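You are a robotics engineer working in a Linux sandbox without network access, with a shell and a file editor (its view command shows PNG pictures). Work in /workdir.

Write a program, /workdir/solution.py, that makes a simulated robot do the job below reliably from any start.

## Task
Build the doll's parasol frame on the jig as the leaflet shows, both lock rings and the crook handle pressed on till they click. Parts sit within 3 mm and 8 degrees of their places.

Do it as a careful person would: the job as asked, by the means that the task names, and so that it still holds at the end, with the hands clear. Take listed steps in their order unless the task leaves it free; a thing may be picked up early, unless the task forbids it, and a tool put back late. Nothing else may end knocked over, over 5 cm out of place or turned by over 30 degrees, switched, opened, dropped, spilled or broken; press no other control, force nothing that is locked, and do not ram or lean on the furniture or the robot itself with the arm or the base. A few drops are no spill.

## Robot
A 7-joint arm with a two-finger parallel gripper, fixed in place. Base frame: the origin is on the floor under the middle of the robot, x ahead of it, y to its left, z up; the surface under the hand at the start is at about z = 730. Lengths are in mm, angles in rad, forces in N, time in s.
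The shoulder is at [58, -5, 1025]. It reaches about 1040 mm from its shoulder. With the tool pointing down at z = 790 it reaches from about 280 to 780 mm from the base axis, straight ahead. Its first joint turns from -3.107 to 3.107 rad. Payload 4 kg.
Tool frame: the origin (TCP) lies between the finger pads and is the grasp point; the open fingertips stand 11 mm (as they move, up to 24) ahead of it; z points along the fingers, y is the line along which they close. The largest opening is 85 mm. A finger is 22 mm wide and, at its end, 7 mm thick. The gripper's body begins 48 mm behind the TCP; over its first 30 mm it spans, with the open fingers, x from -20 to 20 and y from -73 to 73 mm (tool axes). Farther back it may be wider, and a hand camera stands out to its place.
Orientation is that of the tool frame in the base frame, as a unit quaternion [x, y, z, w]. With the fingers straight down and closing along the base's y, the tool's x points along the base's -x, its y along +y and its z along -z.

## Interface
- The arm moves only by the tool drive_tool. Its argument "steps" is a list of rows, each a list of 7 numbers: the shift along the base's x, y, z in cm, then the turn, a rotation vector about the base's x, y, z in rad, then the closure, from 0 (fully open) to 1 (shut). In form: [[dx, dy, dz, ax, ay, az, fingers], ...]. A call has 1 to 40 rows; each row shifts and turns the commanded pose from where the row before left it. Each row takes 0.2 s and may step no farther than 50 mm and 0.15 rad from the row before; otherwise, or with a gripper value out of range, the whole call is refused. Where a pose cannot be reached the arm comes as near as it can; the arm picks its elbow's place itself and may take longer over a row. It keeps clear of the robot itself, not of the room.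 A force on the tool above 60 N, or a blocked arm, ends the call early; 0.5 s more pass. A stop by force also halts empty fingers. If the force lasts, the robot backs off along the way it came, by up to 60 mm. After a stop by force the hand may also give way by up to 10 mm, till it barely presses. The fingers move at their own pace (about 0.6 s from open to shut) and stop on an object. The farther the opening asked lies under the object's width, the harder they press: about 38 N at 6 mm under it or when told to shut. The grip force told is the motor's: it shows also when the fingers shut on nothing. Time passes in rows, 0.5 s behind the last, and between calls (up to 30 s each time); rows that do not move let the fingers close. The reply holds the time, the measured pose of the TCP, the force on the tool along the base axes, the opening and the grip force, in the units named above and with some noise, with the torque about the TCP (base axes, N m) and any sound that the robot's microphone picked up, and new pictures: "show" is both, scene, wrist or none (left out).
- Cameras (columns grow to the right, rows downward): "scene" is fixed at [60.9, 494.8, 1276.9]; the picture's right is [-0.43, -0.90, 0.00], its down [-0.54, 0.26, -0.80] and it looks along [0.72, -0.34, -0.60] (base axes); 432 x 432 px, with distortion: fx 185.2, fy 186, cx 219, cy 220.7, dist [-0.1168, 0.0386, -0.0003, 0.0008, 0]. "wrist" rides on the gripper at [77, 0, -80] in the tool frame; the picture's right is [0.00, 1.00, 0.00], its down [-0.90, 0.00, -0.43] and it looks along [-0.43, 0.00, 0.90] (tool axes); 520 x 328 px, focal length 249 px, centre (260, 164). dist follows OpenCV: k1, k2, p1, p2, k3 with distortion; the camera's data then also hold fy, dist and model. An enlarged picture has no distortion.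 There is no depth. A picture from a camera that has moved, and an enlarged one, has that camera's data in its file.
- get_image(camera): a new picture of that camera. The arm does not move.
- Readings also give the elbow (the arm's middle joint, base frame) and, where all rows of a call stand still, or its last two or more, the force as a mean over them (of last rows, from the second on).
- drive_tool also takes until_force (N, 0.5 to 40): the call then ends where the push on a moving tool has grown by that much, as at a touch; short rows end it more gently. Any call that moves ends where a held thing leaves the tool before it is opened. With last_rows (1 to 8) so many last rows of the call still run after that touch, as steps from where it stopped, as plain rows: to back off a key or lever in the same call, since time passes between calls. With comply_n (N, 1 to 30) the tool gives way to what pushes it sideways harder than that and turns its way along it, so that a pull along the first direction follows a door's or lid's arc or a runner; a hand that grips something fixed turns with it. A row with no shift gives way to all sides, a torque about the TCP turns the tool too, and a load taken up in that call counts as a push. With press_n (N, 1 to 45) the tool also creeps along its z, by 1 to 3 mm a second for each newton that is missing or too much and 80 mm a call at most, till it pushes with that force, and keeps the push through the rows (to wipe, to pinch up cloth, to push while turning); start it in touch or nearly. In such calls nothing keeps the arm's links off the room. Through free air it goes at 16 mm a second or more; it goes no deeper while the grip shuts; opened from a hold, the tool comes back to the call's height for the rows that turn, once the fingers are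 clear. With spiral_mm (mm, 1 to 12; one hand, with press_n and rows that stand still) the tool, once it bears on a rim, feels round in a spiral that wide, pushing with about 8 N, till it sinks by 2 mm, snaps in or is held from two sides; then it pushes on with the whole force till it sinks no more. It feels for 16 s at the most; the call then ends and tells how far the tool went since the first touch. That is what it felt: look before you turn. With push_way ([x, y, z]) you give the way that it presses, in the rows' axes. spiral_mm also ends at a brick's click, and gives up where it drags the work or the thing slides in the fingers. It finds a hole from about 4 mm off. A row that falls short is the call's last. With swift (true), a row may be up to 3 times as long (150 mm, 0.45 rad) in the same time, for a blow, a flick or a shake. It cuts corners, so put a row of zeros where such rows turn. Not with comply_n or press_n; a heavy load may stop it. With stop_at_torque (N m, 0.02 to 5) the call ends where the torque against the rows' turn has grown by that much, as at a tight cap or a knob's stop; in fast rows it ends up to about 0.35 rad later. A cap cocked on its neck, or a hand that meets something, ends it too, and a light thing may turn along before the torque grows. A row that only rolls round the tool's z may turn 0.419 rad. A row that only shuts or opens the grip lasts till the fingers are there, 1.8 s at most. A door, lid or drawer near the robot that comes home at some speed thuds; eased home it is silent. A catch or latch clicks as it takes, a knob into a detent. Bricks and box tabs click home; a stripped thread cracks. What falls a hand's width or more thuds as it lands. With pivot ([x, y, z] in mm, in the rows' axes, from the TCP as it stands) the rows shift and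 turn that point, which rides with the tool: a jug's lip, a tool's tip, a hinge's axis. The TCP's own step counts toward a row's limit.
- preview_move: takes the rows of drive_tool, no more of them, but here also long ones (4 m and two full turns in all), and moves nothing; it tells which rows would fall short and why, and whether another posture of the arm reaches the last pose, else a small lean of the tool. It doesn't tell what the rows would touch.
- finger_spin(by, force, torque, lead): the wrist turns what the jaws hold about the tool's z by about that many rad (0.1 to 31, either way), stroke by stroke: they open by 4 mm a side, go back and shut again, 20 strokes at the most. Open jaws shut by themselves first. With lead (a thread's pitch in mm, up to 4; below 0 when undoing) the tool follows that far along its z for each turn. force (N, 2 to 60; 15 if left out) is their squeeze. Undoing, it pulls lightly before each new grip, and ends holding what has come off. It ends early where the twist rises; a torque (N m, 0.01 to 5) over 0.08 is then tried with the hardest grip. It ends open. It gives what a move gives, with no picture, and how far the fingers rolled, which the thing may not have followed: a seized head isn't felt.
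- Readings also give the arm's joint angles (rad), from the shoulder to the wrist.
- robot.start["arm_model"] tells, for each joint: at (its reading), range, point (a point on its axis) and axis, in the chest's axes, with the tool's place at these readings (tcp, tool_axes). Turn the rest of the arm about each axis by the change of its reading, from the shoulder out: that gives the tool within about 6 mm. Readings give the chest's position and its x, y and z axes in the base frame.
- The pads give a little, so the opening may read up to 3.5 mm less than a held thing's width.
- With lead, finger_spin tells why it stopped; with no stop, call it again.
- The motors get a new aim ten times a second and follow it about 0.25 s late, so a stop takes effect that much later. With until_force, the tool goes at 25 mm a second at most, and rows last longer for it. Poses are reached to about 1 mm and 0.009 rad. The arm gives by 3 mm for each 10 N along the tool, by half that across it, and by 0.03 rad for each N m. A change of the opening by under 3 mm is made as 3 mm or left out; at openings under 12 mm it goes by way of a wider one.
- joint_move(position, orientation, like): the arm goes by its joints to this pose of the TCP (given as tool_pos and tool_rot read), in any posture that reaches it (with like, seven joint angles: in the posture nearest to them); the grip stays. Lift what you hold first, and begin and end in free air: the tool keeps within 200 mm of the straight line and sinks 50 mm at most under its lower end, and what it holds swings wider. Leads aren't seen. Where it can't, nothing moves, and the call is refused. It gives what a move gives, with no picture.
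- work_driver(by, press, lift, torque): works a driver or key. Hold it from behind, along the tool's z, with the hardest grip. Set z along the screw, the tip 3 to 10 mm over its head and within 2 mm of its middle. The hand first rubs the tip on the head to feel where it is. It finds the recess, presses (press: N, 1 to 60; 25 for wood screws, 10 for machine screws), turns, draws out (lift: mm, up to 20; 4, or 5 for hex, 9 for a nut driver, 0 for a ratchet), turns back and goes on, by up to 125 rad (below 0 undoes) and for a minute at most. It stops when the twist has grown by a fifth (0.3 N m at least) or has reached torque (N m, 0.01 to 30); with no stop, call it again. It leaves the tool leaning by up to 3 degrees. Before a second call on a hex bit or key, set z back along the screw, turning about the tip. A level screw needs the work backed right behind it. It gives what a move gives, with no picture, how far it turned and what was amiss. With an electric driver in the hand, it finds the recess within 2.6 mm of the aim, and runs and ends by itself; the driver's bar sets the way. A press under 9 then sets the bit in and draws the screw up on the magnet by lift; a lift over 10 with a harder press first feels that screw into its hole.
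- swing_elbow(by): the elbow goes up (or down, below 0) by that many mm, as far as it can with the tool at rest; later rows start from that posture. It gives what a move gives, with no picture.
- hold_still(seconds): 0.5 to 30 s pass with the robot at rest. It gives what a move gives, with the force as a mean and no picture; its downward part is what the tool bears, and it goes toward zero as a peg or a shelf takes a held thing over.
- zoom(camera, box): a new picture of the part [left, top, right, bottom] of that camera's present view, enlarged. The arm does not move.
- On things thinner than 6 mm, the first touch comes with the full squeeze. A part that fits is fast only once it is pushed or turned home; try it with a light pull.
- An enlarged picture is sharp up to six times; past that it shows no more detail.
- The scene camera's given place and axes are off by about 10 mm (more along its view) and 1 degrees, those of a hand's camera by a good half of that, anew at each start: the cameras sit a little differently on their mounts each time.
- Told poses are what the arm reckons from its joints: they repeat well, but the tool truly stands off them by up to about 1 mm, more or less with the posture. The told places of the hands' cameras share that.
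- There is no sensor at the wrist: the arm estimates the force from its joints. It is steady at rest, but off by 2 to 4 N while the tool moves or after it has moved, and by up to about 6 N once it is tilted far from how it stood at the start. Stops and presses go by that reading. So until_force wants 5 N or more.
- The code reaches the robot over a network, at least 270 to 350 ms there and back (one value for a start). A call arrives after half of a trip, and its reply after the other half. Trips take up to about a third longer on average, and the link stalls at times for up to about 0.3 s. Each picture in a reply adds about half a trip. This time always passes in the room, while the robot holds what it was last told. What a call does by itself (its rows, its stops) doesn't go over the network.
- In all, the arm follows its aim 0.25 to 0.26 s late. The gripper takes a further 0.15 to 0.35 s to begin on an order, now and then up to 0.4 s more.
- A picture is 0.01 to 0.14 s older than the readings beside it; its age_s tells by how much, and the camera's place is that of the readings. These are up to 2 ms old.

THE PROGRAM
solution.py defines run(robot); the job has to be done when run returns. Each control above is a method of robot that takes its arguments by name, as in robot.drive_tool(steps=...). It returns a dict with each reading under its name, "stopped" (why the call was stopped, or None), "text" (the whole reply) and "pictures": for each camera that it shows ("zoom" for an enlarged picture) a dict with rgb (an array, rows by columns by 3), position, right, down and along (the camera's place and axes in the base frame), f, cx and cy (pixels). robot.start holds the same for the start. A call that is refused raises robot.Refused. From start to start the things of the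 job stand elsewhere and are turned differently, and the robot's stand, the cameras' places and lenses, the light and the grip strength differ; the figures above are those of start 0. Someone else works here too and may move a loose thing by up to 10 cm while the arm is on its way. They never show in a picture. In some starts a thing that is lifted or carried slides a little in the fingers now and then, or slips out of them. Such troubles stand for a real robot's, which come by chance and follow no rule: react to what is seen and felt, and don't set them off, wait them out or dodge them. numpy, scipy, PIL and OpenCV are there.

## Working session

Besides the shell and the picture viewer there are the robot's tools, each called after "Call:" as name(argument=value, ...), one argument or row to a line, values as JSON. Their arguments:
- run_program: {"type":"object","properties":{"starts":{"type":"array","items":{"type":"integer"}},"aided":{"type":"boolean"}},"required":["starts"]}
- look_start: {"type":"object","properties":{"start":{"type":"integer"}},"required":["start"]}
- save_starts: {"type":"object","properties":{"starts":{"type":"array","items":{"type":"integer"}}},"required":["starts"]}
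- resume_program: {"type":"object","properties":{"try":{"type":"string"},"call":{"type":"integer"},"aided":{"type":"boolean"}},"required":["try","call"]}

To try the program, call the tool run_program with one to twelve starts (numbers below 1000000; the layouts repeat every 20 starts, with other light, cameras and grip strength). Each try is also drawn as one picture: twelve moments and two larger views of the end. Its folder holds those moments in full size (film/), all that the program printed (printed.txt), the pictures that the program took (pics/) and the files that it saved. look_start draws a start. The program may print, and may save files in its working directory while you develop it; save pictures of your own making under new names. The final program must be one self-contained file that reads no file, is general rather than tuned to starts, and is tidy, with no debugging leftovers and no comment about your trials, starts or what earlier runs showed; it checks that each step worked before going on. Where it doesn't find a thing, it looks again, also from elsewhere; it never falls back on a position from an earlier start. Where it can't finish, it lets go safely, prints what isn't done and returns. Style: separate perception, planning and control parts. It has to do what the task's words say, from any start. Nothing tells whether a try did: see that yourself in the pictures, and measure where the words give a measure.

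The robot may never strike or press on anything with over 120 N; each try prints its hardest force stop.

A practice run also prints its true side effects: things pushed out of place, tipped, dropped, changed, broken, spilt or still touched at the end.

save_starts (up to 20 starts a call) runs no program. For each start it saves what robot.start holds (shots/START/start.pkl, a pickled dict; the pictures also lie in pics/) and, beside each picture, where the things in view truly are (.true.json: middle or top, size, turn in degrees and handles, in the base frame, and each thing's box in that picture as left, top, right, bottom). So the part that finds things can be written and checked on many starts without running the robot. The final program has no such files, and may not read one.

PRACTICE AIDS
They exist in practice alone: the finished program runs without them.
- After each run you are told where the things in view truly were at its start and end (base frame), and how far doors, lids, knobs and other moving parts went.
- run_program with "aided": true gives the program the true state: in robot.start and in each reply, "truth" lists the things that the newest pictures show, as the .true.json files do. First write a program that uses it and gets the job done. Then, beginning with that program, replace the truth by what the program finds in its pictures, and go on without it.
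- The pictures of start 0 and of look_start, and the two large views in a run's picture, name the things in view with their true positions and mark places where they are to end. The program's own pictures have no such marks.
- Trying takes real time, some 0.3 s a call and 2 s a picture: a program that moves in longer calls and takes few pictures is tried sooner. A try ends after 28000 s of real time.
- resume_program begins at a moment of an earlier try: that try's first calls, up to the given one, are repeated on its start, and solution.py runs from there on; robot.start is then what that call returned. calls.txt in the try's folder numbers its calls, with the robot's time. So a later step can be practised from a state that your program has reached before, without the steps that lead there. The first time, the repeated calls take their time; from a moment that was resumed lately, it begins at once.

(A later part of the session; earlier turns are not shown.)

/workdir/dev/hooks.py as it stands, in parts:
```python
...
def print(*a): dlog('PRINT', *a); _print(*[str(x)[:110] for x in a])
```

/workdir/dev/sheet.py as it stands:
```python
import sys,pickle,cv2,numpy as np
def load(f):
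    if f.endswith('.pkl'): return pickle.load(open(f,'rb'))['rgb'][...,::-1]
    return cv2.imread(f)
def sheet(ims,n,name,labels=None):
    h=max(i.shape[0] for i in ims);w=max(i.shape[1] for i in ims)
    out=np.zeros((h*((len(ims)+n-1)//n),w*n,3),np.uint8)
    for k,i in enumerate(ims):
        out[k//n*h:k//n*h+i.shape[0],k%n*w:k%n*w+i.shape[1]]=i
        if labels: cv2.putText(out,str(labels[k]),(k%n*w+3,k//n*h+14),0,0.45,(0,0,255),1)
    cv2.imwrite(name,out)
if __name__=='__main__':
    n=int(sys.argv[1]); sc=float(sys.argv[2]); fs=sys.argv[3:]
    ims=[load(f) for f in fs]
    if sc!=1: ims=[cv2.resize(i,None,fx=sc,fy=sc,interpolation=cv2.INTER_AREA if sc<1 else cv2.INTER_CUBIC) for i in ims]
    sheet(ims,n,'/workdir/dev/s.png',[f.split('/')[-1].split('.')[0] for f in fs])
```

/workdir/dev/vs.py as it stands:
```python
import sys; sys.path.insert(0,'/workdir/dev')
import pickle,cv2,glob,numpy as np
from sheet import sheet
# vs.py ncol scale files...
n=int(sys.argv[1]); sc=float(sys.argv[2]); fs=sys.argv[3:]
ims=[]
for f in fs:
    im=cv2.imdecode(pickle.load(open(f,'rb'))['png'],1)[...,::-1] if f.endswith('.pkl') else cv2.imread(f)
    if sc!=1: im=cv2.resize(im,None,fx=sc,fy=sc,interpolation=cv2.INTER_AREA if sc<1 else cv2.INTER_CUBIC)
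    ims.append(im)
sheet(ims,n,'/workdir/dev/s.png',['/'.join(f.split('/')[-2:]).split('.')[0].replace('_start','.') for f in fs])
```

```bash
cd /workdir && sed -n '/========== 11 stretcher/,/========== 12 stretcher/p' runs/022_start0/log.txt | grep -v "^<< advance" | sed 's/  */ /g; s/\[ /[/g' | cut -c1-175 | sed -n '1,42p'
```

```text
>> advance ========== 11 stretcher
>> take stretcher at [467. -354. 733.] up [-0. -0.01 1. ] w 3.9 at [38. 0. 25.] z [0.34 -0. -0.94] cost 1.5 waycost 0.4
 #287 700.5s drive_tool14 up-2 pos [470.6 -354.6 796.1] F [-0.3 -0.3 0.6] w 15.8 
 pic79 #288 zoom 2.4 view-aim [-0.45 0.21 -0.64] q [-0.26 1.13 0.84 1.11 -0.5 1.41 -2.15]
fit80 take stretcher worth 1.13 edge 0.83 d [-0.2 0.03 0.29 0.37 0. 0.01]
 #289 702.4s drive_tool2 up1 pos [470.3 -354.2 797.3] F [-0.7 -0.6 -0.4] w 15.8 
 #290 705.0s drive_tool9 up-5 {'until_force': 8.0} pos [470.5 -354.1 759.6] F [-0.4 -0.4 -0.4] w 15.8 
 #291 706.4s drive_tool1 up0 pos [470.5 -354.2 759.9] F [-0.4 -0.4 -0.3] w 4.0 
 #292 708.4s drive_tool6 up38 pos [470.8 -354. 797.5] F [0. -1. -1.7] w 4.0 
 #293 713.8s drive_tool22 up50 pos [605.3 90.7 848.6] F [1.4 -1.9 -0.2] w 4.0 
 pic80 #294 zoom 1.2 view-aim [0.05 0.12 1.97] q [0.16 0.83 0.09 1.24 -0.16 1.19 -0.55]
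 best sight stretcher 0.73 d [-0.15 0.14 5.54 -0.22 -2.71 -0.09] | 0.73 0.73 0.73 0.72 0.72
fit81 sight stretcher 0.72 d [0. 0.05 0.19 -0.3 -0.64 -0.09] jig 0.77 d [-2.23 -0.13 0.27 0. 0. 0. ]
 in hand off grip [-0.11 0.04 0.45 -0.76 -1.56 0.04]
 #295 715.9s drive_tool2 up0 pos [604.7 92.5 847.9] F [1.1 -1.2 0.1] w 4.0 
 #296 719.1s drive_tool12 up-5 {'until_force': 8.0} pos [605.3 92.6 826. ] F [0.3 -1.6 7.7] w 4.0 
<< lower ended 2.7 []
 #297 720.7s drive_tool4 up24 pos [604.8 92.4 845.9] F [1.5 -1.2 -0.5] w 4.0 
 #298 722.4s drive_tool4 up20 pos [604.9 92.4 866.2] F [0.5 -1.3 -1. ] w 4.0 
 #299 726.3s drive_tool15 up-1 pos [605. 90.2 846.5] F [1. -1.3 -0.4] w 4.0 
 pic81 #300 zoom 1.2 view-aim [-0.17 0.23 1.12] q [0.14 0.85 0.07 1.23 -0.17 1.21 -0.54]
 best sight stretcher 0.79 d [0.07 0.2 4.39 -0.02 -0.51 -0.28] | 0.79 0.79 0.79 0.77 0.78
fit82 sight stretcher 0.79 d [0.06 0. 0.14 -0.17 -0.32 -0.01] jig 0.79 d [-2.24 -0.18 0.39 0. 0. 0. ]
 in hand off grip [-0.11 0.14 0.72 -1.06 -2.26 -0.08]
 #301 728.4s drive_tool2 up0 pos [605. 91.9 846. ] F [0.3 -0.8 -0.6] w 4.0 
 #302 732.3s drive_tool14 up-5 {'until_force': 8.0} pos [604.9 92.4 826. ] F [0.7 -0.7 0.2] w 4.0 stopped in row 14: the force on the tool changed by as much as was asked 
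<< lower ended 3.4 []
 #303 734.0s drive_tool4 up19 pos [604.9 91.8 843.9] F [1. 0. -2.] w 4.0 
 #304 735.7s drive_tool4 up20 pos [605.5 91.2 864.5] F [0.4 -0.5 -2.2] w 4.0 
 #305 739.7s drive_tool15 up-1 pos [605.1 88.8 844.4] F [1.7 -1. -0.7] w 4.0 
 pic82 #306 zoom 1.2 view-aim [0.48 -0.8 0.37] q [0.13 0.85 0.07 1.23 -0.18 1.2 -0.53]
 best sight stretcher 0.81 d [0.06 0.66 0.2 0.08 -0.23 -0.65] | 0.79 0.79 0.81 0.81 0.80
fit83 sight stretcher 0.79 d [0.01 0.25 0.06 0.08 -0.14 -0.19] jig 0.78 d [-2.36 -0.01 0.21 0. 0. 0. ]
 in hand off grip [-0.05 0.78 0.85 -0.99 -2.57 -0.7 ]
 #307 741.8s drive_tool2 up0 pos [605.9 92.6 844.6] F [0.2 -1.2 -0.6] w 4.0 
 #308 745.1s drive_tool14 up-5 {'until_force': 8.0} pos [606.1 92.6 825.9] F [-0.1 -1.1 2.3] w 4.0 stopped in row 13: the force on the tool changed by as much as was asked 
<< lower ended 3.8 []
 #309 746.8s drive_tool4 up18 pos [605.3 92.5 843.9] F [-1. -1. -2.] w 4.0 
 #310 748.5s drive_tool4 up20 pos [605.2 92.6 864.3] F [-1.3 -0.8 -3.2] w 4.0 
 #311 752.5s drive_tool15 up-1 pos [604.7 89.5 843.8] F [1.3 -1.8 -1.1] w 4.0 
 pic83 #312 zoom 1.2 view-aim [0.01 -0.43 -0.13] q [0.12 0.85 0.06 1.23 -0.18 1.21 -0.51]
 best sight stretcher 0.83 d [-0.23 -0.09 -3.61 0.13 0.25 0.21] | 0.82 0.81 0.80 0.83 0.81
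```

```bash
cd /workdir && grep -n "PRINT\|=====\|locate\|polish\|forget\|>> take\|release\|lower ended\|let_go" runs/022_start6/log.txt | sed -n '/10 stretcher/,$p' | sed 's/  */ /g; s/\[ /[/g; s/>> advance =========//' | cut -c1-150 | head -130
```

```text
428:= 10 stretcher
429:>> take stretcher at [490. 387. 755.] up [0. 0. 1.] w 3.9 at [38. 0. 20.] z [0.34 -0. -0.94] cost 0.0 waycost 0.5
448:>> let_go 
452:>> forget stretcher [0. -0. 10.]
455:PRINT Setback: the stretcher had no good place to rest
474:fit70 locate stretcher FOUND mid [462.97 295.07 732.99] up [0. 0.01 1. ] cpu 1.4 | 1.12/0.85/0* 1.12/0.85/0 1.04/0.80/89 0.95/0.71/10 0.95/0.71/10
477:fit71 polish stretcher FOUND mid [462.9 295.1 732.99] up [0. 0.03 1. ] moved 0 cpu 6.0 | 1.18/0.87 rival 1.06/89 1.06/89
478:= 10 stretcher
479:>> take stretcher at [463. 295. 733.] up [0. 0.03 1. ] w 3.9 at [64. 0. 25.] z [0.53 -0. -0.85] cost 2.7 waycost 0.3
533:<< lower ended -1.7 []
534:>> release at [449. 395. 755.] up [0. 0. 1.] tool z [-0.26 0.05 -0.96]
539:PRINT Setback: the stretcher wouldn't go into its place
542:= 10 stretcher
543:>> take stretcher at [490. 387. 755.] up [0. 0. 1.] w 3.9 at [38. 0. 20.] z [0.34 -0. -0.94] cost 0.0 waycost 0.3
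558:<< lower ended 0.9 []
559:>> release at [601. 104. 820.] up [-0.47 -0. 0.88] tool z [0.01 0.15 -0.99]
566:= 11 stretcher
567:>> take stretcher at [497. 420. 755.] up [0. 0. 1.] w 3.9 at [38. 0. 20.] z [0.34 -0. -0.94] cost 0.0 waycost 0.3
587:<< lower ended 5.8 []
597:<< lower ended 5.2 []
607:<< lower ended 8.1 []
617:<< lower ended 7.0 []
633:<< lower ended 3.1 []
634:>> release at [449. 395. 755.] up [0. 0. 1.] tool z [0.35 -0.07 -0.93]
639:PRINT Setback: the stretcher wouldn't go into its place
642:= 11 stretcher
643:>> take stretcher at [490. 387. 755.] up [0. 0. 1.] w 3.9 at [38. 0. 20.] z [0.34 -0. -0.94] cost 0.0 waycost 0.1
658:<< lower ended 1.2 []
659:>> release at [615. 112. 820.] up [-0.47 -0. 0.88] tool z [-0.13 0.08 -0.99]
666:= 12 stretcher
667:>> take stretcher at [504. 453. 755.] up [0. 0. 1.] w 3.9 at [38. 0. 20.] z [0.34 -0. -0.94] cost 0.0 waycost 0.3
682:<< lower ended 0.3 []
683:>> release at [615. 129. 820.] up [-0.47 -0. 0.88] tool z [-0.11 -0.07 -0.99]
690:= 13 stretcher
691:>> take stretcher at [511. 487. 755.] up [0. 0. 1.] w 3.9 at [38. 0. 20.] z [0.34 -0. -0.94] cost 0.0 waycost 0.4
706:<< lower ended 1.6 []
707:>> release at [601. 136. 820.] up [-0.47 -0. 0.88] tool z [-0.01 -0.16 -0.99]
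714:= 14 stretcher
715:>> take stretcher at [518. 520. 755.] up [0. 0. 1.] w 3.9 at [38. 0. 20.] z [0.34 -0. -0.94] cost 0.0 waycost 0.6
730:<< lower ended 0.7 []
731:>> release at [587. 128. 820.] up [-0.47 -0. 0.88] tool z [0.12 -0.08 -0.99]
738:= 15 stretcher
739:>> take stretcher at [524. 553. 755.] up [0. 0. 1.] w 3.9 at [38. 0. 20.] z [0.34 -0. -0.94] cost 0.0 waycost 0.9
755:<< lower ended 0.5 []
756:>> release at [587. 112. 820.] up [-0.47 -0. 0.88] tool z [0.13 0.07 -0.99]
763:= 16 lock ring
788:>> take lock ring at [563. -207. 752.] up [0. 0. 1.] w 50.0 at [3. 0. 25.] z [-0.53 -0. -0.85] cost 1.8 waycost 0.4
804:<< lower ended 28.4 []
813:<< lower ended 28.5 []
827:<< lower ended 24.8 []
843:<< lower ended -1.7 []
844:>> release at [469. 298. 753.] up [0.75 0. 0.66] tool z [0.14 -0.26 -0.95]
848:>> forget lock ring [470. 295. 756.]
854:fit123 locate lock ring FOUND mid [462.3 305.56 734.74] up [-0.03 0.01 1. ] cpu 2.5 | 0.91/0.57/0* 0.91/0.57/0 0.91/0.57/0 0.91/0.57/0 0.91/0.57/0
857:fit124 polish lock ring FOUND mid [462.05 305.8 734.13] up [-0. -0. 1.] moved 1 cpu 1.9 | 0.92/0.58 rival
859:PRINT Setback: the lock ring wouldn't go into its place
862:= 16 lock ring
879:>> forget stretcher [601. 68. 801.]
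882:PRINT Setback: a stretcher is out of its place
908:>> forget stretcher [556. 94. 801.]
914:fit142 locate stretcher FOUND mid [550.83 94.8 800.68] up [0.47 -0.23 0.85] cpu 1.3 | 0.98/0.70/0* 0.97/0.69/0 0.97/0.69/0 0.78/0.55/9 0.78/0.49/9
917:fit143 polish stretcher FOUND mid [553.3 96.83 801.64] up [-0.47 0.01 0.88] moved 92 cpu 5.7 | 1.05/0.75 rival 1.01/18 0.99/97
923:fit144 locate stretcher none mid [601.36 92.57 794.56] up [0.96 0.21 -0.17] cpu 1.2 | 0.36/0.17/0 0.36/0.17/6 0.36/0.17/6 0.36/0.17/6 0.35/0.17/1 
930:fit145 locate stretcher none mid [608.17 57.03 773.86] up [0.86 0.22 0.47] cpu 0.8 | 0.40/0.14/0 0.39/0.14/5 0.37/0.16/93 0.37/0.16/91 0.36/0.14/9
947:fit146 locate stretcher none mid [603.39 91.56 792.02] up [-0.97 0.02 0.24] cpu 1.0 | 0.40/0.23/0 0.39/0.19/109 0.37/0.21/23 0.35/0.19/13 0.34/0.1
953:fit147 locate stretcher none mid [588.91 62.39 781.94] up [0.5 0.65 0.57] cpu 0.9 | 0.44/0.25/0 0.44/0.23/10 0.44/0.27/89 0.44/0.23/8 0.43/0.22/10
970:fit148 locate stretcher none mid [641.32 128.13 772.45] up [0.87 0.41 -0.26] cpu 1.0 | 0.33/0.14/0 0.33/0.14/9 0.31/0.13/1 0.30/0.12/7 0.30/0.11/8
976:fit149 locate stretcher FOUND mid [557.08 158.26 754.16] up [0.5 0.13 0.86] cpu 0.7 | 0.72/0.54/10 0.60/0.42/0* 0.53/0.35/93 0.53/0.35/90 0.35/0.2
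980:fit150 polish stretcher none mid [576.17 150.38 754.38] up [0.51 0.04 0.86] moved 21 cpu 4.1 | 0.82/0.71 rival 0.64/9 0.63/7
988:fit151 locate stretcher none mid [644.77 135.31 771.94] up [0.89 0.45 0.07] cpu 0.9 | 0.26/0.11/0 0.26/0.17/7 0.25/0.15/3 0.25/0.19/5 0.25/0.17/4 
1005:fit152 locate stretcher FOUND mid [589.22 47.62 771.72] up [0.82 0.35 -0.45] cpu 0.9 | 0.52/0.31/0* 0.51/0.31/3 0.50/0.30/3 0.46/0.25/6 0.46/0.25
1009:fit153 polish stretcher none mid [590.31 43.69 771.56] up [0.77 0.45 -0.46] moved 10 cpu 4.9 | 0.38/0.22 rival 0.37/3 0.37/9
1015:fit154 locate stretcher FOUND mid [580.22 93.59 819.25] up [0.44 0.06 0.9 ] cpu 0.8 | 0.57/0.31/0* 0.54/0.28/95 0.52/0.27/97 0.52/0.26/8 0.52/0.2
1019:fit155 polish stretcher none mid [594.2 90.32 811.97] up [0.42 0.74 0.53] moved 17 cpu 3.9 | 0.47/0.31 rival 0.43/8 0.40/3
1025:fit156 locate stretcher none mid [590.46 147.39 774.31] up [-0.99 0.16 -0.06] cpu 0.9 | 0.42/0.28/0 0.37/0.27/89 0.36/0.24/9 0.33/0.21/7 0.31/0.2
1031:fit157 locate stretcher none mid [580.75 73.82 782.4 ] up [-0.72 0.65 0.23] cpu 1.1 | 0.39/0.21/0 0.39/0.20/90 0.36/0.18/90 0.36/0.18/90 0.35/0.1
1032:= 10 stretcher
1033:>> take stretcher at [553. 97. 802.] up [-0.47 0.01 0.88] w 3.9 at [38. 0. 20.] z [0.34 -0. -0.94] cost 0.0 waycost 0.5
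1048:<< lower ended 8.0 []
1063:<< lower ended 10.2 []
1079:<< lower ended 15.4 []
1089:<< lower ended 15.1 []
1100:<< lower ended 19.2 []
1101:>> release at [449. 395. 755.] up [0. 0. 1.] tool z [0.2 -0.01 -0.98]
1106:PRINT Setback: the stretcher wouldn't go into its place
1131:fit172 locate stretcher none mid [533.86 373.4 771.11] up [0.91 0.15 0.4 ] cpu 1.0 | 0.43/0.23/0 0.42/0.23/5 0.36/0.21/92 0.36/0.20/91 0.36/0.19/
1137:fit173 locate stretcher none mid [582.74 143.67 774.13] up [0.92 0.32 0.21] cpu 1.2 | 0.44/0.26/0 0.43/0.25/0 0.40/0.21/9 0.38/0.19/9 0.31/0.18/5
1154:fit174 locate stretcher none mid [513.29 181.89 768.82] up [0.85 -0.19 0.49] cpu 1.0 | 0.18/0.13/0 0.17/0.12/7 0.17/0.14/90 0.17/0.12/6 0.17/0.11
1160:fit175 locate stretcher none mid [515.05 178.19 772.41] up [0.89 0.45 -0.09] cpu 1.0 | 0.21/0.15/0 0.20/0.17/90 0.20/0.16/90 0.20/0.14/9 0.20/0.1
1175:fit176 locate stretcher FOUND mid [640.19 137.61 787.71] up [0.73 0.5 0.47] cpu 0.7 | 0.55/0.29/0* 0.47/0.20/12 0.46/0.18/9 0.37/0.24/13 0.35/0.2
1178:fit177 polish stretcher none mid [635.99 117.94 770. ] up [0.7 0.52 0.5 ] moved 27 cpu 4.0 | 0.38/0.21 rival 0.35/8 0.34/9
1185:fit178 locate stretcher none mid [530.7 175.76 769.67] up [0.84 0.53 0.1 ] cpu 1.0 | 0.20/0.14/0 0.19/0.14/7 0.19/0.13/5 0.18/0.13/6 0.18/0.12/7 
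1203:fit179 locate stretcher none mid [510.48 163.16 771.3 ] up [0.9 0.36 -0.23] cpu 1.1 | 0.24/0.18/0 0.24/0.18/0 0.23/0.17/2 0.21/0.16/9 0.21/0.15/8
1212:fit180 locate stretcher none mid [515.62 181.14 769.79] up [0.87 0.38 0.32] cpu 0.9 | 0.37/0.28/0 0.35/0.27/3 0.35/0.27/4 0.35/0.25/8 0.34/0.25/9
1220:fit181 locate stretcher none mid [498.14 161.23 763.67] up [-0.72 0.69 -0. ] cpu 0.8 | 0.28/0.18/0 0.27/0.20/90 0.24/0.18/90 0.24/0.17/92 0.23/0.
1226:fit182 locate stretcher none mid [529.42 175.37 769.37] up [0.84 0.53 -0.14] cpu 1.2 | 0.19/0.13/0 0.19/0.13/3 0.18/0.13/2 0.18/0.12/9 0.18/0.12/
1227:= 10 stretcher
1228:>> take stretcher at [490. 387. 755.] up [0. 0. 1.] w 3.9 at [38. 0. 20.] z [0.34 -0. -0.94] cost 0.0 waycost 0.6
1249:<< lower ended 12.5 []
1259:<< lower ended 12.4 []
1269:<< lower ended 11.4 []
1279:<< lower ended 12.0 []
1288:>> let_go 
1292:>> forget stretcher [-1. 0. 10.]
1295:PRINT Setback: the stretcher had no good place to rest
1311:fit192 locate stretcher FOUND mid [512.44 -420.98 736.05] up [-0. 0.11 -0.99] cpu 1.3 | 0.95/0.68/0* 0.93/0.67/10 0.91/0.66/91 0.79/0.54/90 0.77/
1314:fit193 polish stretcher FOUND mid [512.58 -422.37 736.19] up [-0. -0.89 -0.46] moved 7 cpu 5.3 | 0.95/0.66 rival 0.92/7 0.92/7
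1320:fit194 locate stretcher FOUND mid [508.65 -396.48 770.07] up [-0.88 0.27 0.4 ] cpu 0.9 | 0.75/0.47/90 0.69/0.44/8 0.68/0.44/0* 0.66/0.41/7 0.66/0
1323:fit195 polish stretcher none mid [510.04 -396.8 769.6 ] up [0.88 0.01 0.48] moved 89 cpu 4.1 | 0.62/0.39 rival 0.54/7 0.53/7
1329:fit196 locate stretcher FOUND mid [507.38 -394.53 772.17] up [-0.89 0.35 -0.29] cpu 0.9 | 0.64/0.42/0* 0.59/0.38/10 0.54/0.50/92 0.53/0.49/7 0.52
1332:fit197 polish stretcher none mid [508.45 -398.7 776.81] up [0.9 0.06 0.44] moved 95 cpu 4.1 | 0.61/0.39 rival 0.57/4 0.47/9
1349:fit198 locate stretcher none mid [582.35 -208.58 766.49] up [0.75 0.64 -0.13] cpu 0.9 | 0.16/0.10/0 0.14/0.09/7 0.14/0.08/5 0.14/0.08/3 0.13/0.08
1355:fit199 locate stretcher none mid [681.8 -69.28 771.83] up [-0.91 0.39 -0.13] cpu 0.7 | 0.15/0.12/0 0.14/0.09/90 0.14/0.08/94 0.10/0.07/10 0.10/0.
1370:fit200 locate stretcher none mid [511.49 -484.7 780.14] up [0.88 0.37 0.28] cpu 0.8 | 0.27/0.18/0 0.23/0.20/6 0.21/0.18/6 0.20/0.18/9 0.20/0.17/1
1376:fit201 locate stretcher none mid [744.95 -177.74 774.39] up [0.99 0.02 0.13] cpu 0.7 | 0.27/0.22/0 0.22/0.17/89 0.19/0.16/89 0.19/0.15/89 0.19/0.
1392:fit202 locate stretcher none mid [508.3 -375.36 766.11] up [0.75 0.56 -0.34] cpu 0.6 | 0.53/0.28/0 0.47/0.22/3 0.46/0.24/92 0.41/0.20/93 0.41/0.2
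1398:fit203 locate stretcher none mid [578.2 -2.46 830.34] up [-0.7 0.45 0.55] cpu 0.8 | 0.33/0.25/0 0.29/0.20/90 0.28/0.20/91 0.27/0.18/93 0.27/0.24/
1404:fit204 locate stretcher none mid [631.34 -86.71 826.92] up [0.64 0.37 -0.68] cpu 0.7 | 0.23/0.21/0 0.22/0.20/13 0.21/0.19/5 0.21/0.19/2 0.21/0.19
1410:fit205 locate stretcher FOUND mid [645.89 152.01 792. ] up [0.61 0.73 0.31] cpu 1.3 | 0.57/0.47/0* 0.55/0.46/4 0.55/0.42/10 0.54/0.44/90 0.52/0.4
1413:fit206 polish stretcher FOUND mid [627.55 139.87 808.03] up [-0.6 -0.74 0.31] moved 116 cpu 5.2 | 0.64/0.46 rival 0.63/8 0.62/3
1414:= 10 stretcher
1415:>> take stretcher at [513. -422. 736.] up [-0. -0.89 -0.46] w 6.9 at [79. -20. -10.] z [0. 0.89 0.46] cost 5.0 askew waycost 0.5
1421:>> forget stretcher [509. -415. 728.]
1423:PRINT Setback: the stretcher or something near it was in the fingers' way
1440:fit211 locate stretcher FOUND mid [510.82 -421.73 738.76] up [0. 0.06 1. ] cpu 1.0 | 0.98/0.65/0* 0.95/0.69/7 0.91/0.65/89 0.90/0.64/7 0.90/0.64/
1443:fit212 polish stretcher FOUND mid [510.82 -421.85 738.72] up [-0. 0.06 1. ] moved 0 cpu 4.4 | 1.04/0.74 rival 0.95/89 0.95/89
1444:= 10 stretcher
1445:>> take stretcher at [511. -422. 739.] up [-0. 0.06 1. ] w 3.9 at [38. 0. 20.] z [0.34 -0. -0.94] cost 0.0 waycost 0.4
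1460:<< lower ended 10.8 []
1470:<< lower ended 17.8 []
```

```bash
cd /workdir && sed -n '763,882p' runs/022_start6/log.txt | grep -v "^  pic" | sed 's/  */ /g; s/\[ /[/g' | cut -c1-150 | grep -v "drive_tool[0-9]* up[0-9-]* pos" | head -60; ls runs/022_start6/ | grep "^f1[0-4]" | tr '\n' ' ' | cut -c1-1500
```

```text
>> advance ========== 16 lock ring
>> inspect 
 #439 1060.2s swing_elbow {'by': 300} pos [547.5 93.3 859.9] F [1.2 -1. -0.7] w 16.1 out of reach, approached as far as the arm can: row 1
fit106 review lockring worth 1.04 edge 0.71 d [0.1 0.09 -0.05 0.27 -1.52 -0. ]
fit107 review collar worth 0.85 edge 0.52 d [-0.31 0.16 -0.88 -0.14 -0.22 -0. ]
fit108 review stretcher worth 0.99 edge 0.73 d [0.85 -0.67 -1.32 0.51 0.36 0.99]
fit109 review stretcher worth 1.05 edge 0.77 d [1.03 1.12 -1.34 -2.14 0.05 0.32]
fit110 review stretcher worth 1.05 edge 0.76 d [-0.53 1.78 0.6 -2.54 0.35 -0.02]
fit111 review stretcher worth 0.97 edge 0.69 d [1.68 -0.23 1.42 -0.24 -0.26 -0.17]
fit112 review stretcher worth 0.79 edge 0.63 d [2.77 1.01 -2.99 0.96 -0.87 -0.59]
fit113 review stretcher worth 0.79 edge 0.64 d [0.64 0.33 -2.06 2.93 -0.19 0.16]
fit114 review stretcher worth 0.81 edge 0.60 d [-0.34 1.3 -3.81 -2.72 1.27 0.95]
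fit115 review stretcher worth 0.58 edge 0.46 d [-1.29 -0.87 2.92 -1.98 -0.09 0.17]
>> take lock ring at [563. -207. 752.] up [0. 0. 1.] w 50.0 at [3. 0. 25.] z [-0.53 -0. -0.85] cost 1.8 waycost 0.4
 #452 1097.8s swing_elbow {'by': 300} pos [633.8 57.7 892.1] F [1.6 0.3 -1.1] w 16.1 out of reach, approached as far as the arm can: row 1
fit116 take lockring worth 1.08 edge 0.75 d [0.13 0.76 0.05 0.09 -0.2 -0. ]
 #456 1106.2s drive_tool9 up-5 {'until_force': 8.0} pos [562.8 -203.1 772.8] F [0.7 -0.7 -1. ] w 62.5 
 best sight lockring 0.75 d [-0.32 -0.31 0.12 -1.33 -0.01 0. ] | 0.75 0.21 0.74 0.74 0.74
fit117 sight lockring 0.75 d [0. -0.01 0. -0.02 0. 0. ] jig 0.35 d [-0.16 -1.61 -0. 0. 0. 0. ]
 in hand off grip [-0.32 -0.31 0.12 -1.35 -0.01 -0. ]
 #462 1127.9s drive_tool29 up-5 {'until_force': 8.0} pos [600.8 125.3 877.8] F [1.2 -0.9 -0.9] w 49.9 stopped in row 22: the force on the tool changed
<< lower ended 28.4 []
 best sight lockring 0.68 d [-0. 0.04 -0.03 0.14 -1.37 -0. ] | 0.68 0.18 0.68 0.68 0.68
fit118 sight lockring 0.68 d [0. 0. 0. 0. -0.01 -0. ] jig 0.76 d [1.18 -0.98 -0. 0. 0. 0. ]
 in hand off grip [-0.32 -0.28 0.09 -1.2 -1.38 0.02]
 #467 1142.0s drive_tool29 up-5 {'until_force': 8.0} pos [599. 122.1 877.8] F [1.9 -0.7 -0.8] w 49.9 stopped in row 22: the force on the tool changed 
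<< lower ended 28.5 []
 best sight lockring 0.76 d [1.07 0.04 0.42 0.04 -12.52 0. ] | 0.16 0.15 0.76 0.15 0.76
fit119 sight lockring 0.76 d [0.01 -0. -0.01 0. -0. -0. ] jig 0.57 d [0.95 -1.04 0.14 0. 0. 0. ]
 in hand off grip [0.75 -0.23 0.53 -1.16 -13.9 0.15]
 best sight lockring 0.78 d [-0.04 -0.01 -0. -0.04 -0.02 -0. ] | 0.78 0.78 0.78 0.78 0.78
fit120 sight lockring 0.78 d [-0. -0. -0. -0. 0. -0.] jig 0.68 d [0.9 -1.47 -0.29 0. 0. 0. ]
 in hand off grip [0.71 -0.24 0.52 -1.2 -13.93 0.14]
 #474 1158.6s drive_tool29 up-5 {'until_force': 8.0} pos [596.3 127.5 872.2] F [1. 0.4 -0.1] w 49.9 stopped in row 24: the force on the tool changed b
<< lower ended 24.8 []
 best sight lockring 0.20 d [13.55 0. 1.31 -0.33 -3.77 -0. ] | 0.20 0.20 0.18 0.15 0.20
 best sight lockring 0.67 d [5.27 -0.05 4.36 0.41 -20.05 -0.32] | 0.15 0.17 0.04 0.11 0.15 0.15
fit121 sight lockring 0.67 d [0.01 -0. -0. 0. 0. 0. ] jig 0.72 d [0.53 -1.57 -0.78 0. 0. 0. ]
 in hand off grip [2.13 -0.18 1.78 -0.71 -33.98 0.09]
>> set_down 
 best sight lockring 0.73 d [0.31 -0.01 -0.07 0.05 0.03 0. ] | 0.73 0.73 0.73 0.73 0.73
fit122 sight lockring 0.73 d [0.01 -0.01 -0. 0. 0. -0. ] jig 0.67 d [-0.25 -0.58 -0.54 0. 0. 0. ]
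 in hand off grip [2.43 -0.19 1.9 -0.67 -33.95 0.1 ]
 #481 1182.3s drive_tool10 up-5 {'until_force': 8.0} pos [471.7 294.3 773.9] F [1.7 0.1 -0.4] w 49.9 
<< lower ended -1.7 []
>> release at [469. 298. 753.] up [0.75 0. 0.66] tool z [0.14 -0.26 -0.95]
>> forget lock ring [470. 295. 756.]
>> identify lock ring [[470.0, 295.0, 756.0]]
fit123 locate lock ring FOUND mid [462.3 305.56 734.74] up [-0.03 0.01 1. ] cpu 2.5 | 0.91/0.57/0* 0.91/0.57/0 0.91/0.57/0 0.91/0.57/0 0.91/0.57/0 0.9
fit124 polish lock ring FOUND mid [462.05 305.8 734.13] up [-0. -0. 1.] moved 1 cpu 1.9 | 0.92/0.58 rival
!! put: the lock ring wouldn't go into its place
PRINT Setback: the lock ring wouldn't go into its place
>> recover 
>> advance ========== 16 lock ring
>> inspect 
fit125 review stretcher worth 1.02 edge 0.74 d [-0.04 1.16 -3.53 -0.81 -0.55 -0.23]
fit126 review stretcher worth 0.95 edge 0.71 d [-0.33 2.41 0.41 3.75 -1.35 -0.58]
fit127 review stretcher worth 1.06 edge 0.79 d [1.08 1.13 2. 1.85 0.9 0.44]
fit128 review stretcher worth 0.92 edge 0.69 d [1.99 -1.06 1.18 -0.89 -0.63 0.21]
fit129 review stretcher worth 0.53 edge 0.51 d [-0.01 0.88 1.26 0.44 0.57 -0.49]
f100_take_stretcher.jpg f101_sight_stretcher.jpg f102_check_place_stretcher.jpg f103_take_stretcher.jpg f104_sight_stretcher.jpg f105_check_place_stretcher.jpg f115a_review_stretcher.jpg f115b_review_stretcher.jpg f116_take_lockring.jpg f117_sight_lockring.jpg f118_sight_lockring.jpg f119_sight_lockring.jpg f120_sight_lockring.jpg f121_sight_lockring.jpg f122_sight_lockring.jpg f123a_locate_lockring.jpg f123b_locate_lockring.jpg f124a_polish_lockring.jpg f124b_polish_lockring.jpg f124c_polish_lockring.jpg f129a_review_stretcher.jpg f129b_review_stretcher.jpg f131a_review_stretcher.jpg f131b_review_stretcher.jpg f137a_review_stretcher.jpg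 f137b_review_stretcher.jpg f137c_review_stretcher.jpg f141a_review_stretcher.jpg f141b_review_stretcher.jpg f142a_locate_stretcher.jpg f142b_locate_stretcher.jpg f143a_polish_stretcher.jpg f143b_polish_stretcher.jpg f143c_polish_stretcher.jpg f144a_locate_stretcher.jpg f144b_locate_stretcher.jpg f145a_locate_stretcher.jpg f145b_locate_stretcher.jpg f146a_locate_stretcher.jpg f146b_locate_stretcher.jpg f147a_locate_stretcher.jpg f147b_locate_stretcher.jpg f148a_locate_stretcher.jpg f148b_locate_stretcher.jpg f149a_locate_stretcher.jpg f149b_locate_stretcher.jpg 
```

```bash
cd /workdir && r=runs/022_start6; python3 dev/vs.py 2 1.3 $r/f117_sight_lockring.jpg $r/f118_sight_lockring.jpg $r/f115a_review_stretcher.jpg $r/f115b_review_stretcher.jpg
```

```text
(no output)
```

View /workdir/dev/s.png

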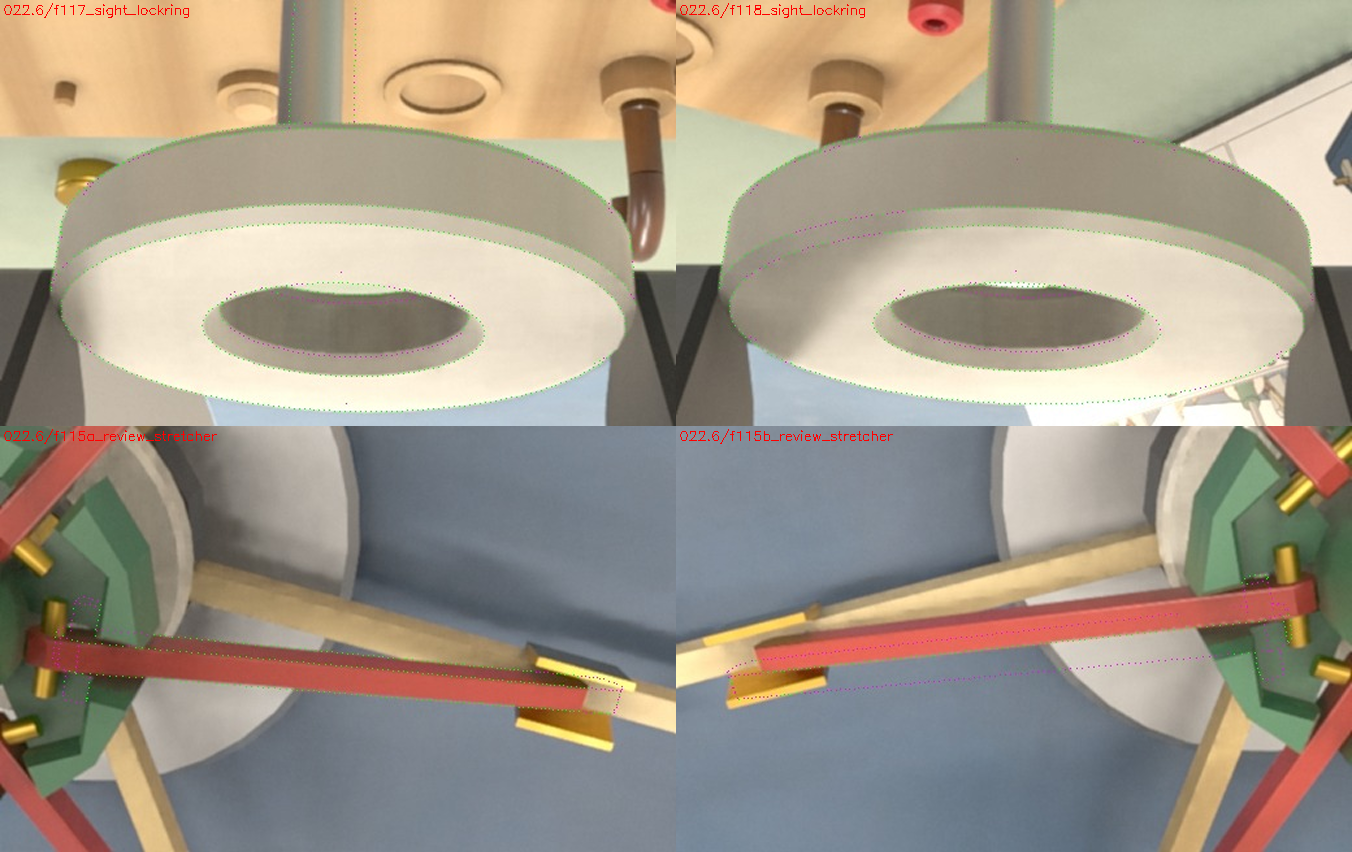

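```bash
cd /workdir && cat > dev/jigtrack.py <<'E'
import pickle,glob,sys,numpy as np
for run in sys.argv[1:]:
    last=None; out=[]
    for f in sorted(glob.glob('/workdir/runs/%s/v*.pkl'%run)):
        d=pickle.load(open(f,'rb'))
        for t in d['truth'] or []:
            if 'jig' in str(t.get('name','')):
                p=np.r_[t.get('middle',t.get('top'))[:2], t.get('turn',0)]
                if last is None or np.abs(p-last).max()>0.35: out.append('%s#%d %s'%(f[-8:-4],d['call'],np.round(p,1))); last=p
    print(run,out)
E
python3 - <<'E'
import pickle
d=pickle.load(open('/workdir/runs/022_start6/v090.pkl','rb')); print(d['truth'][:3])
E
python3 dev/jigtrack.py 022_start0 022_start1 022_start2 022_start6 022_start7 022_start10 022_start15 022_start17
```

```text
[{'name': 'short black notch', 'centre': [599.0, 123.0, 776.0], 'size': [50.0, 51.0, 24.0], 'yaw': 150.0, 'tilt': 0, 'foot_top_z': [764.0, 788.0]}, {'name': 'yellow stop sleeve', 'centre': [600.0, 122.0, 799.0], 'size': [17.0, 18.0, 22.0], 'yaw': -44.0, 'tilt': 0, 'foot_top_z': [788.0, 810.0]}, {'name': 'tall green runner', 'centre': [599.0, 123.0, 832.0], 'size': [50.0, 51.0, 44.0], 'yaw': -31.0, 'tilt': 0, 'foot_top_z': [810.0, 854.0]}]
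022_start0 []Traceback (most recent call last):
  File "/workdir/dev/jigtrack.py", line 8, in <module>
    p=np.r_[t.get('middle',t.get('top'))[:2], t.get('turn',0)]
            ~~~~~~~~~~~~~~~~~~~~~~~~~~~~^^^^
TypeError: 'NoneType' object is not subscriptable
```

```bash
cd /workdir && cat > dev/jigtrack.py <<'E'
import pickle,glob,sys,numpy as np
for run in sys.argv[1:]:
    last=None; out=[]
    for f in sorted(glob.glob('/workdir/runs/%s/v*.pkl'%run)):
        d=pickle.load(open(f,'rb'))
        for t in d['truth'] or []:
            if 'jig' in str(t.get('name','')):
                p=np.r_[t['centre'][:2], t.get('yaw',0)]
                if last is None or np.abs(p-last).max()>0.35: out.append('%s#%d %s'%(f[-8:-4],d['call'],np.round(p,1))); last=p
    print(run,out)
E
python3 dev/jigtrack.py 022_start0 022_start1 022_start2 022_start6 022_start7 022_start10 022_start15 022_start17; python3 - <<'E'
import pickle
d=pickle.load(open('/workdir/runs/022_start6/v010.pkl','rb')); print([t['name'] for t in d['truth']])
E
```

```text
022_start0 []
022_start1 ['v004#8 [412. 440. -45.]']
022_start2 []
022_start6 []
022_start7 []
022_start10 []
022_start15 ['v004#8 [341. 440. -45.]']
022_start17 []
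['short black notch', 'yellow stop sleeve', 'tall green runner', 'gold tip cup', 'red collar', 'long bamboo rib', 'red stretcher', 'long bamboo rib', 'red stretcher', 'long bamboo rib', 'red stretcher', 'long bamboo rib', 'red stretcher', 'long bamboo rib', 'red stretcher', 'long bamboo rib']
```

```bash
cd /workdir && cat > dev/jigtrack.py <<'E'
import pickle,glob,sys,numpy as np
for run in sys.argv[1:]:
    last=None; out=[]
    for f in sorted(glob.glob('/workdir/runs/%s/v*.pkl'%run)):
        d=pickle.load(open(f,'rb'))
        if not any(s[3]==0 for s in d['state']): continue
        for t in d['truth'] or []:
            if 'notch' in str(t.get('name','')):
                p=np.r_[t['centre'][:2], t.get('yaw',0)]
                if last is None or np.abs(p-last).max()>1.2: out.append('%s#%d %s'%(f[-8:-4],d['call'],p.astype(int))); last=p
    print(run,*out)
E
python3 dev/jigtrack.py 022_start0 022_start1 022_start2 022_start6 022_start7 022_start10 022_start15 022_start17; grep "jig" runs/022_start6/log.txt | grep sight | sed 's/.*\(fit[0-9]*\) sight \([a-z]*\).*jig/\1 \2/; s/  */ /g; s/ 0. 0. 0. *\]//' | tr '\n' ';' | cut -c1-2500
```

```text
022_start0 v025#63 [552 120 150] v037#119 [552 120 148] v061#223 [552 120 150] v067#246 [552 122 150]
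022_start1 v032#80 [412 440 -45]
022_start2 v025#60 [ 552  170 -150] v031#88 [ 552  170 -148] v045#159 [ 552  170 -150]
022_start6 v025#61 [602 120 150] v043#145 [602 120 147] v044#151 [602 120 150] v068#269 [599 122 148] v089#347 [599 123 150]
022_start7 v025#60 [ 412  440 -165]
022_start10 v025#61 [ 552  170 -150]
022_start15 v025#60 [341 440 -45]
022_start17 v025#59 [ 341  440 -105]
fit13 notch 0.60 d [-0.36 0.04 0.35;fit16 rib 0.72 d [ 0.24 -0.33 0.41;fit19 rib 0.66 d [0.37 0.15 0.45;fit22 rib 0.70 d [0.28 0.51 0.28;fit25 rib 0.65 d [-0.04 0.46 0.49;fit28 rib 0.72 d [-0.37 0.05 0.61;fit29 rib 0.72 d [-0.35 0.11 0.57;fit30 rib 0.72 d [-0.4 -0.22 0.77;fit31 rib 0.73 d [-0.32 -0.11 0.68;fit32 rib 0.72 d [-0.31 -0.16 0.73;fit33 rib 0.74 d [-0.57 0.05 0.7;fit34 rib 0.86 d [1.19 0.16 0.16;fit36 rib 0.74 d [-0.07 -0.01 0.31;fit39 rib 0.81 d [1.57 0.75 0.33;fit41 rib 0.70 d [-0.33 -0.6 0.34;fit54 lockring 0.82 d [ 0.95 0.21 -0.59;fit57 sleeve 0.57 d [ 0.59 0.09 -0.23;fit60 runner 0.67 d [0.3 0.08 0.02;fit63 stretcher 0.68 d [0.24 0.06 0.46;fit64 stretcher 0.69 d [ 0.17 -0.29 0.57;fit73 stretcher 0.54 d [-1.9 -2.56 -0.08;fit74 stretcher 0.52 d [-2.03 -2.5 -0.24;fit75 stretcher 0.57 d [-2.3 -2.44 0.56;fit76 stretcher 0.51 d [-2.38 -2.57 0.91;fit77 stretcher 0.49 d [-2.26 -2.43 0.75;fit78 stretcher 0.48 d [-2.27 -2.4 0.65;fit79 stretcher 0.00 d [0. 0. 0.;fit81 stretcher 0.53 d [-1.81 -2.69 0.37;fit84 stretcher 0.54 d [-1.78 -2.08 0.41;fit85 stretcher 0.54 d [-1.66 -2.09 0.39;fit86 stretcher 0.53 d [-1.77 -2.24 0.55;fit87 stretcher 0.40 d [-0.79 -1.76 0.61;fit88 stretcher 0.56 d [-1.79 -2.09 0.37;fit89 stretcher 0.46 d [-1.2 -1.97 0.45;fit90 stretcher 0.00 d [0. 0. 0.;fit92 stretcher 0.54 d [-1.74 -2.25 0.41;fit95 stretcher 0.52 d [-1.71 -2.19 0.16;fit98 stretcher 0.53 d [-1.87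 -1.94 -0.02;fit101 stretcher 0.57 d [-1.91 -2.58 0.12;fit104 stretcher 0.51 d [-2.23 -2.89 0.3;fit117 lockring 0.35 d [-0.16 -1.61 -0.;fit118 lockring 0.76 d [ 1.18 -0.98 -0.;fit119 lockring 0.57 d [ 0.95 -1.04 0.14;fit120 lockring 0.68 d [ 0.9 -1.47 -0.29;fit121 lockring 0.72 d [ 0.53 -1.57 -0.78;fit122 lockring 0.67 d [-0.25 -0.58 -0.54;fit159 stretcher 0.55 d [-1.78 -2.71 0.27;fit160 stretcher 0.54 d [-1.63 -2.69 0.38;fit161 stretcher 0.53 d [-1.81 -2.64 0.52;fit162 stretcher 0.54 d [-1.86 -2.87 0.29;fit163 stretcher 0.54 d [-2.03 -2.59 0.39;fit164 stretcher 0.53 d [-1.82 -2.4 0.43;fit165 stretcher 0.00 d [0. 0. 0.;fit184 stretcher 0.52 d [-2.12 -2.78 0.46;fit185 stretcher 0.52 d [-1.9 -2.38 0.36;fit186 stretcher 0.53 d [-1.93 -2.39 0.45;fit187 stretcher 0.53 d [-1.84 -2.51 0.53;fit188 stretcher 0.52 d [-2.08 -2.44 0.41;fit189 stretcher 0.52 d [-2.05 -2.62 0.42;fit214 stretcher 0.54 d [-1.88 -2.88 0.42;fit215 stretcher 0.53 d [-2.05 -2.56 0.44;fit216 stretcher 0.52 d [-1.97 -2.47 0.41;fit217 stretcher 0.53 d [-2.05 -2.54 0.5;fit218 stretcher 0.34 d [-0.64 -0.56 -0.42;f
```

```bash
cd /workdir && sed -n '436,462p' runs/022_start6/log.txt | sed 's/  */ /g; s/\[ /[/g' | cut -c1-190; echo; grep -n "#22[0-9] \|#24[0-7] " runs/022_start0/log.txt | grep -v pic | sed 's/  */ /g; s/\[ /[/g' | cut -c1-150
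```

```text
 #258 644.0s drive_tool6 up38 pos [486.4 387.6 814.2] F [1.7 -0.6 -1.1] w 4.0 
 #259 651.8s drive_tool31 up29 pos [601.3 62.3 842.7] F [-0.5 1.6 -0.8] w 4.0 
 pic66 #260 zoom 1.0 view-aim [0.67 0.08 0.85] q [0.27 0.77 0.41 1.46 -0.5 1.02 -1.25]
 best sight stretcher 0.70 d [0.86 -0.7 11.66 -0.32 -5.64 -0.13] | 0.67 0.70 0.71 0.68 0.70
fit63 sight stretcher 0.70 d [-0.14 0.03 0.17 -0.33 -0.04 -0.01] jig 0.68 d [0.24 0.06 0.46 0. 0. 0. ]
 in hand off grip [0.7 -0.66 11.82 -0.65 -5.68 -0.16]
 #261 654.4s drive_tool3 up-4 pos [603.1 64.8 829.5] F [1. -6. 1.5] w 4.0 
 pic67 #262 zoom 1.0 view-aim [0.83 -4.78 0.96] q [0.18 0.79 0.35 1.48 -0.58 0.99 -1.16]
 best sight stretcher 0.79 d [-0.18 0.79 2.27 -0.04 11.08 0. ] | 0.77 0.79 0.79 0.75 0.72
fit64 sight stretcher 0.78 d [-0.21 0.08 0.03 0.1 -0.01 -0.05] jig 0.69 d [0.17 -0.29 0.57 0. 0. 0. ]
 in hand off grip [0.09 0.23 14.1 -0.59 5.39 -0.28]
>> set_down 
>> let_go 
 #263 660.5s drive_tool18 up19 pos [469.9 296. 848.2] F [1.8 -0.9 -1.4] w 4.0 
 #264 666.0s drive_tool23 up-4 {'until_force': 8.0} pos [470.2 295.8 767.5] F [1.5 0.5 -0.5] w 4.0 stopped in row 23: the force on the tool changed by as much as was asked 
 #265 667.5s drive_tool1 up0 pos [470.2 295.9 767.9] F [1.5 0.6 -0.4] w 18.7 
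>> forget stretcher [0. -0. 10.]
 #266 669.4s drive_tool5 up38 pos [470.6 295.7 805.8] F [1.3 -0.3 -0.6] w 18.7 
!! set_down: the stretcher had no good place to rest
PRINT Setback: the stretcher had no good place to rest
>> recover 
 #267 671.3s drive_tool5 up30 pos [470.3 295.6 836. ] F [0.6 0. -1.3] w 18.7 
 #268 674.3s drive_tool6 up107 pos [476.4 293.1 942. ] F [0.5 0.1 -0.9] w 18.7 
 pic68 #269 zoom 1.0 view-aim [-0. 0.02 -0.06] q [0.66 0.59 0.18 1.39 -0.2 1.22 -0.96]
 #270 678.7s drive_tool14 up-0 pos [460. 279.4 941.9] F [1.6 1.5 -1.2] w 18.7 
 pic69 #271 zoom 1.0 view-aim [0.02 0.46 0.95] q [0.94 0.45 0.55 1.71 -0.41 0.93 -2.32]
 #272 687.8s drive_tool37 up-0 pos [453. 307.5 941.9] F [1.3 1.3 -0.5] w 18.7 

376: #220 550.3s drive_tool11 up-5 {'until_force': 8.0} pos [553.1 64.2 823.6] F [1. -0.4 0.7] w 4.0 stopped in row 4: the force on the tool changed b
378: #221 551.7s drive_tool3 up9 pos [553.5 64.2 832.2] F [0.5 -2.4 -0.2] w 4.0 
379: #222 553.0s drive_tool2 up-0 pos [553.8 64.2 832.2] F [0.3 -2.6 -0.7] w 4.0 
385: #224 555.7s drive_tool5 up30 pos [553.5 65.8 862.1] F [0.8 0.1 -1.8] w 4.0 
386: #225 562.9s drive_tool30 up-1 pos [447.3 332.1 799.1] F [-0.1 -0.2 -0.2] w 4.0 
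391: #227 565.2s drive_tool2 up0 pos [446.4 333.1 799. ] F [-0.3 0.1 -0.5] w 4.0 
392: #228 567.9s drive_tool9 up-5 {'until_force': 8.0} pos [446.8 333.2 775.4] F [0.5 0. 6.1] w 4.0 
395: #229 569.1s drive_tool2 up3 pos [446.6 332.2 775.5] F [1.3 0.4 1. ] w 4.0 
416: #241 593.6s drive_tool3 up-3 pos [552.8 64.6 830.5] F [-1.2 -5. 0.9] w 4.0 
421: #243 596.0s drive_tool3 up-0 pos [552.6 65.1 829.1] F [-1.6 -6.2 -0.6] w 4.0 
426: #245 598.4s drive_tool3 up-0 pos [553.2 68.5 827.9] F [-0.9 -8.5 0.8] w 4.0 
431: #247 600.9s drive_tool4 up20 pos [552.8 68.8 847.2] F [0.8 -8.2 -3. ] w 4.0 
```

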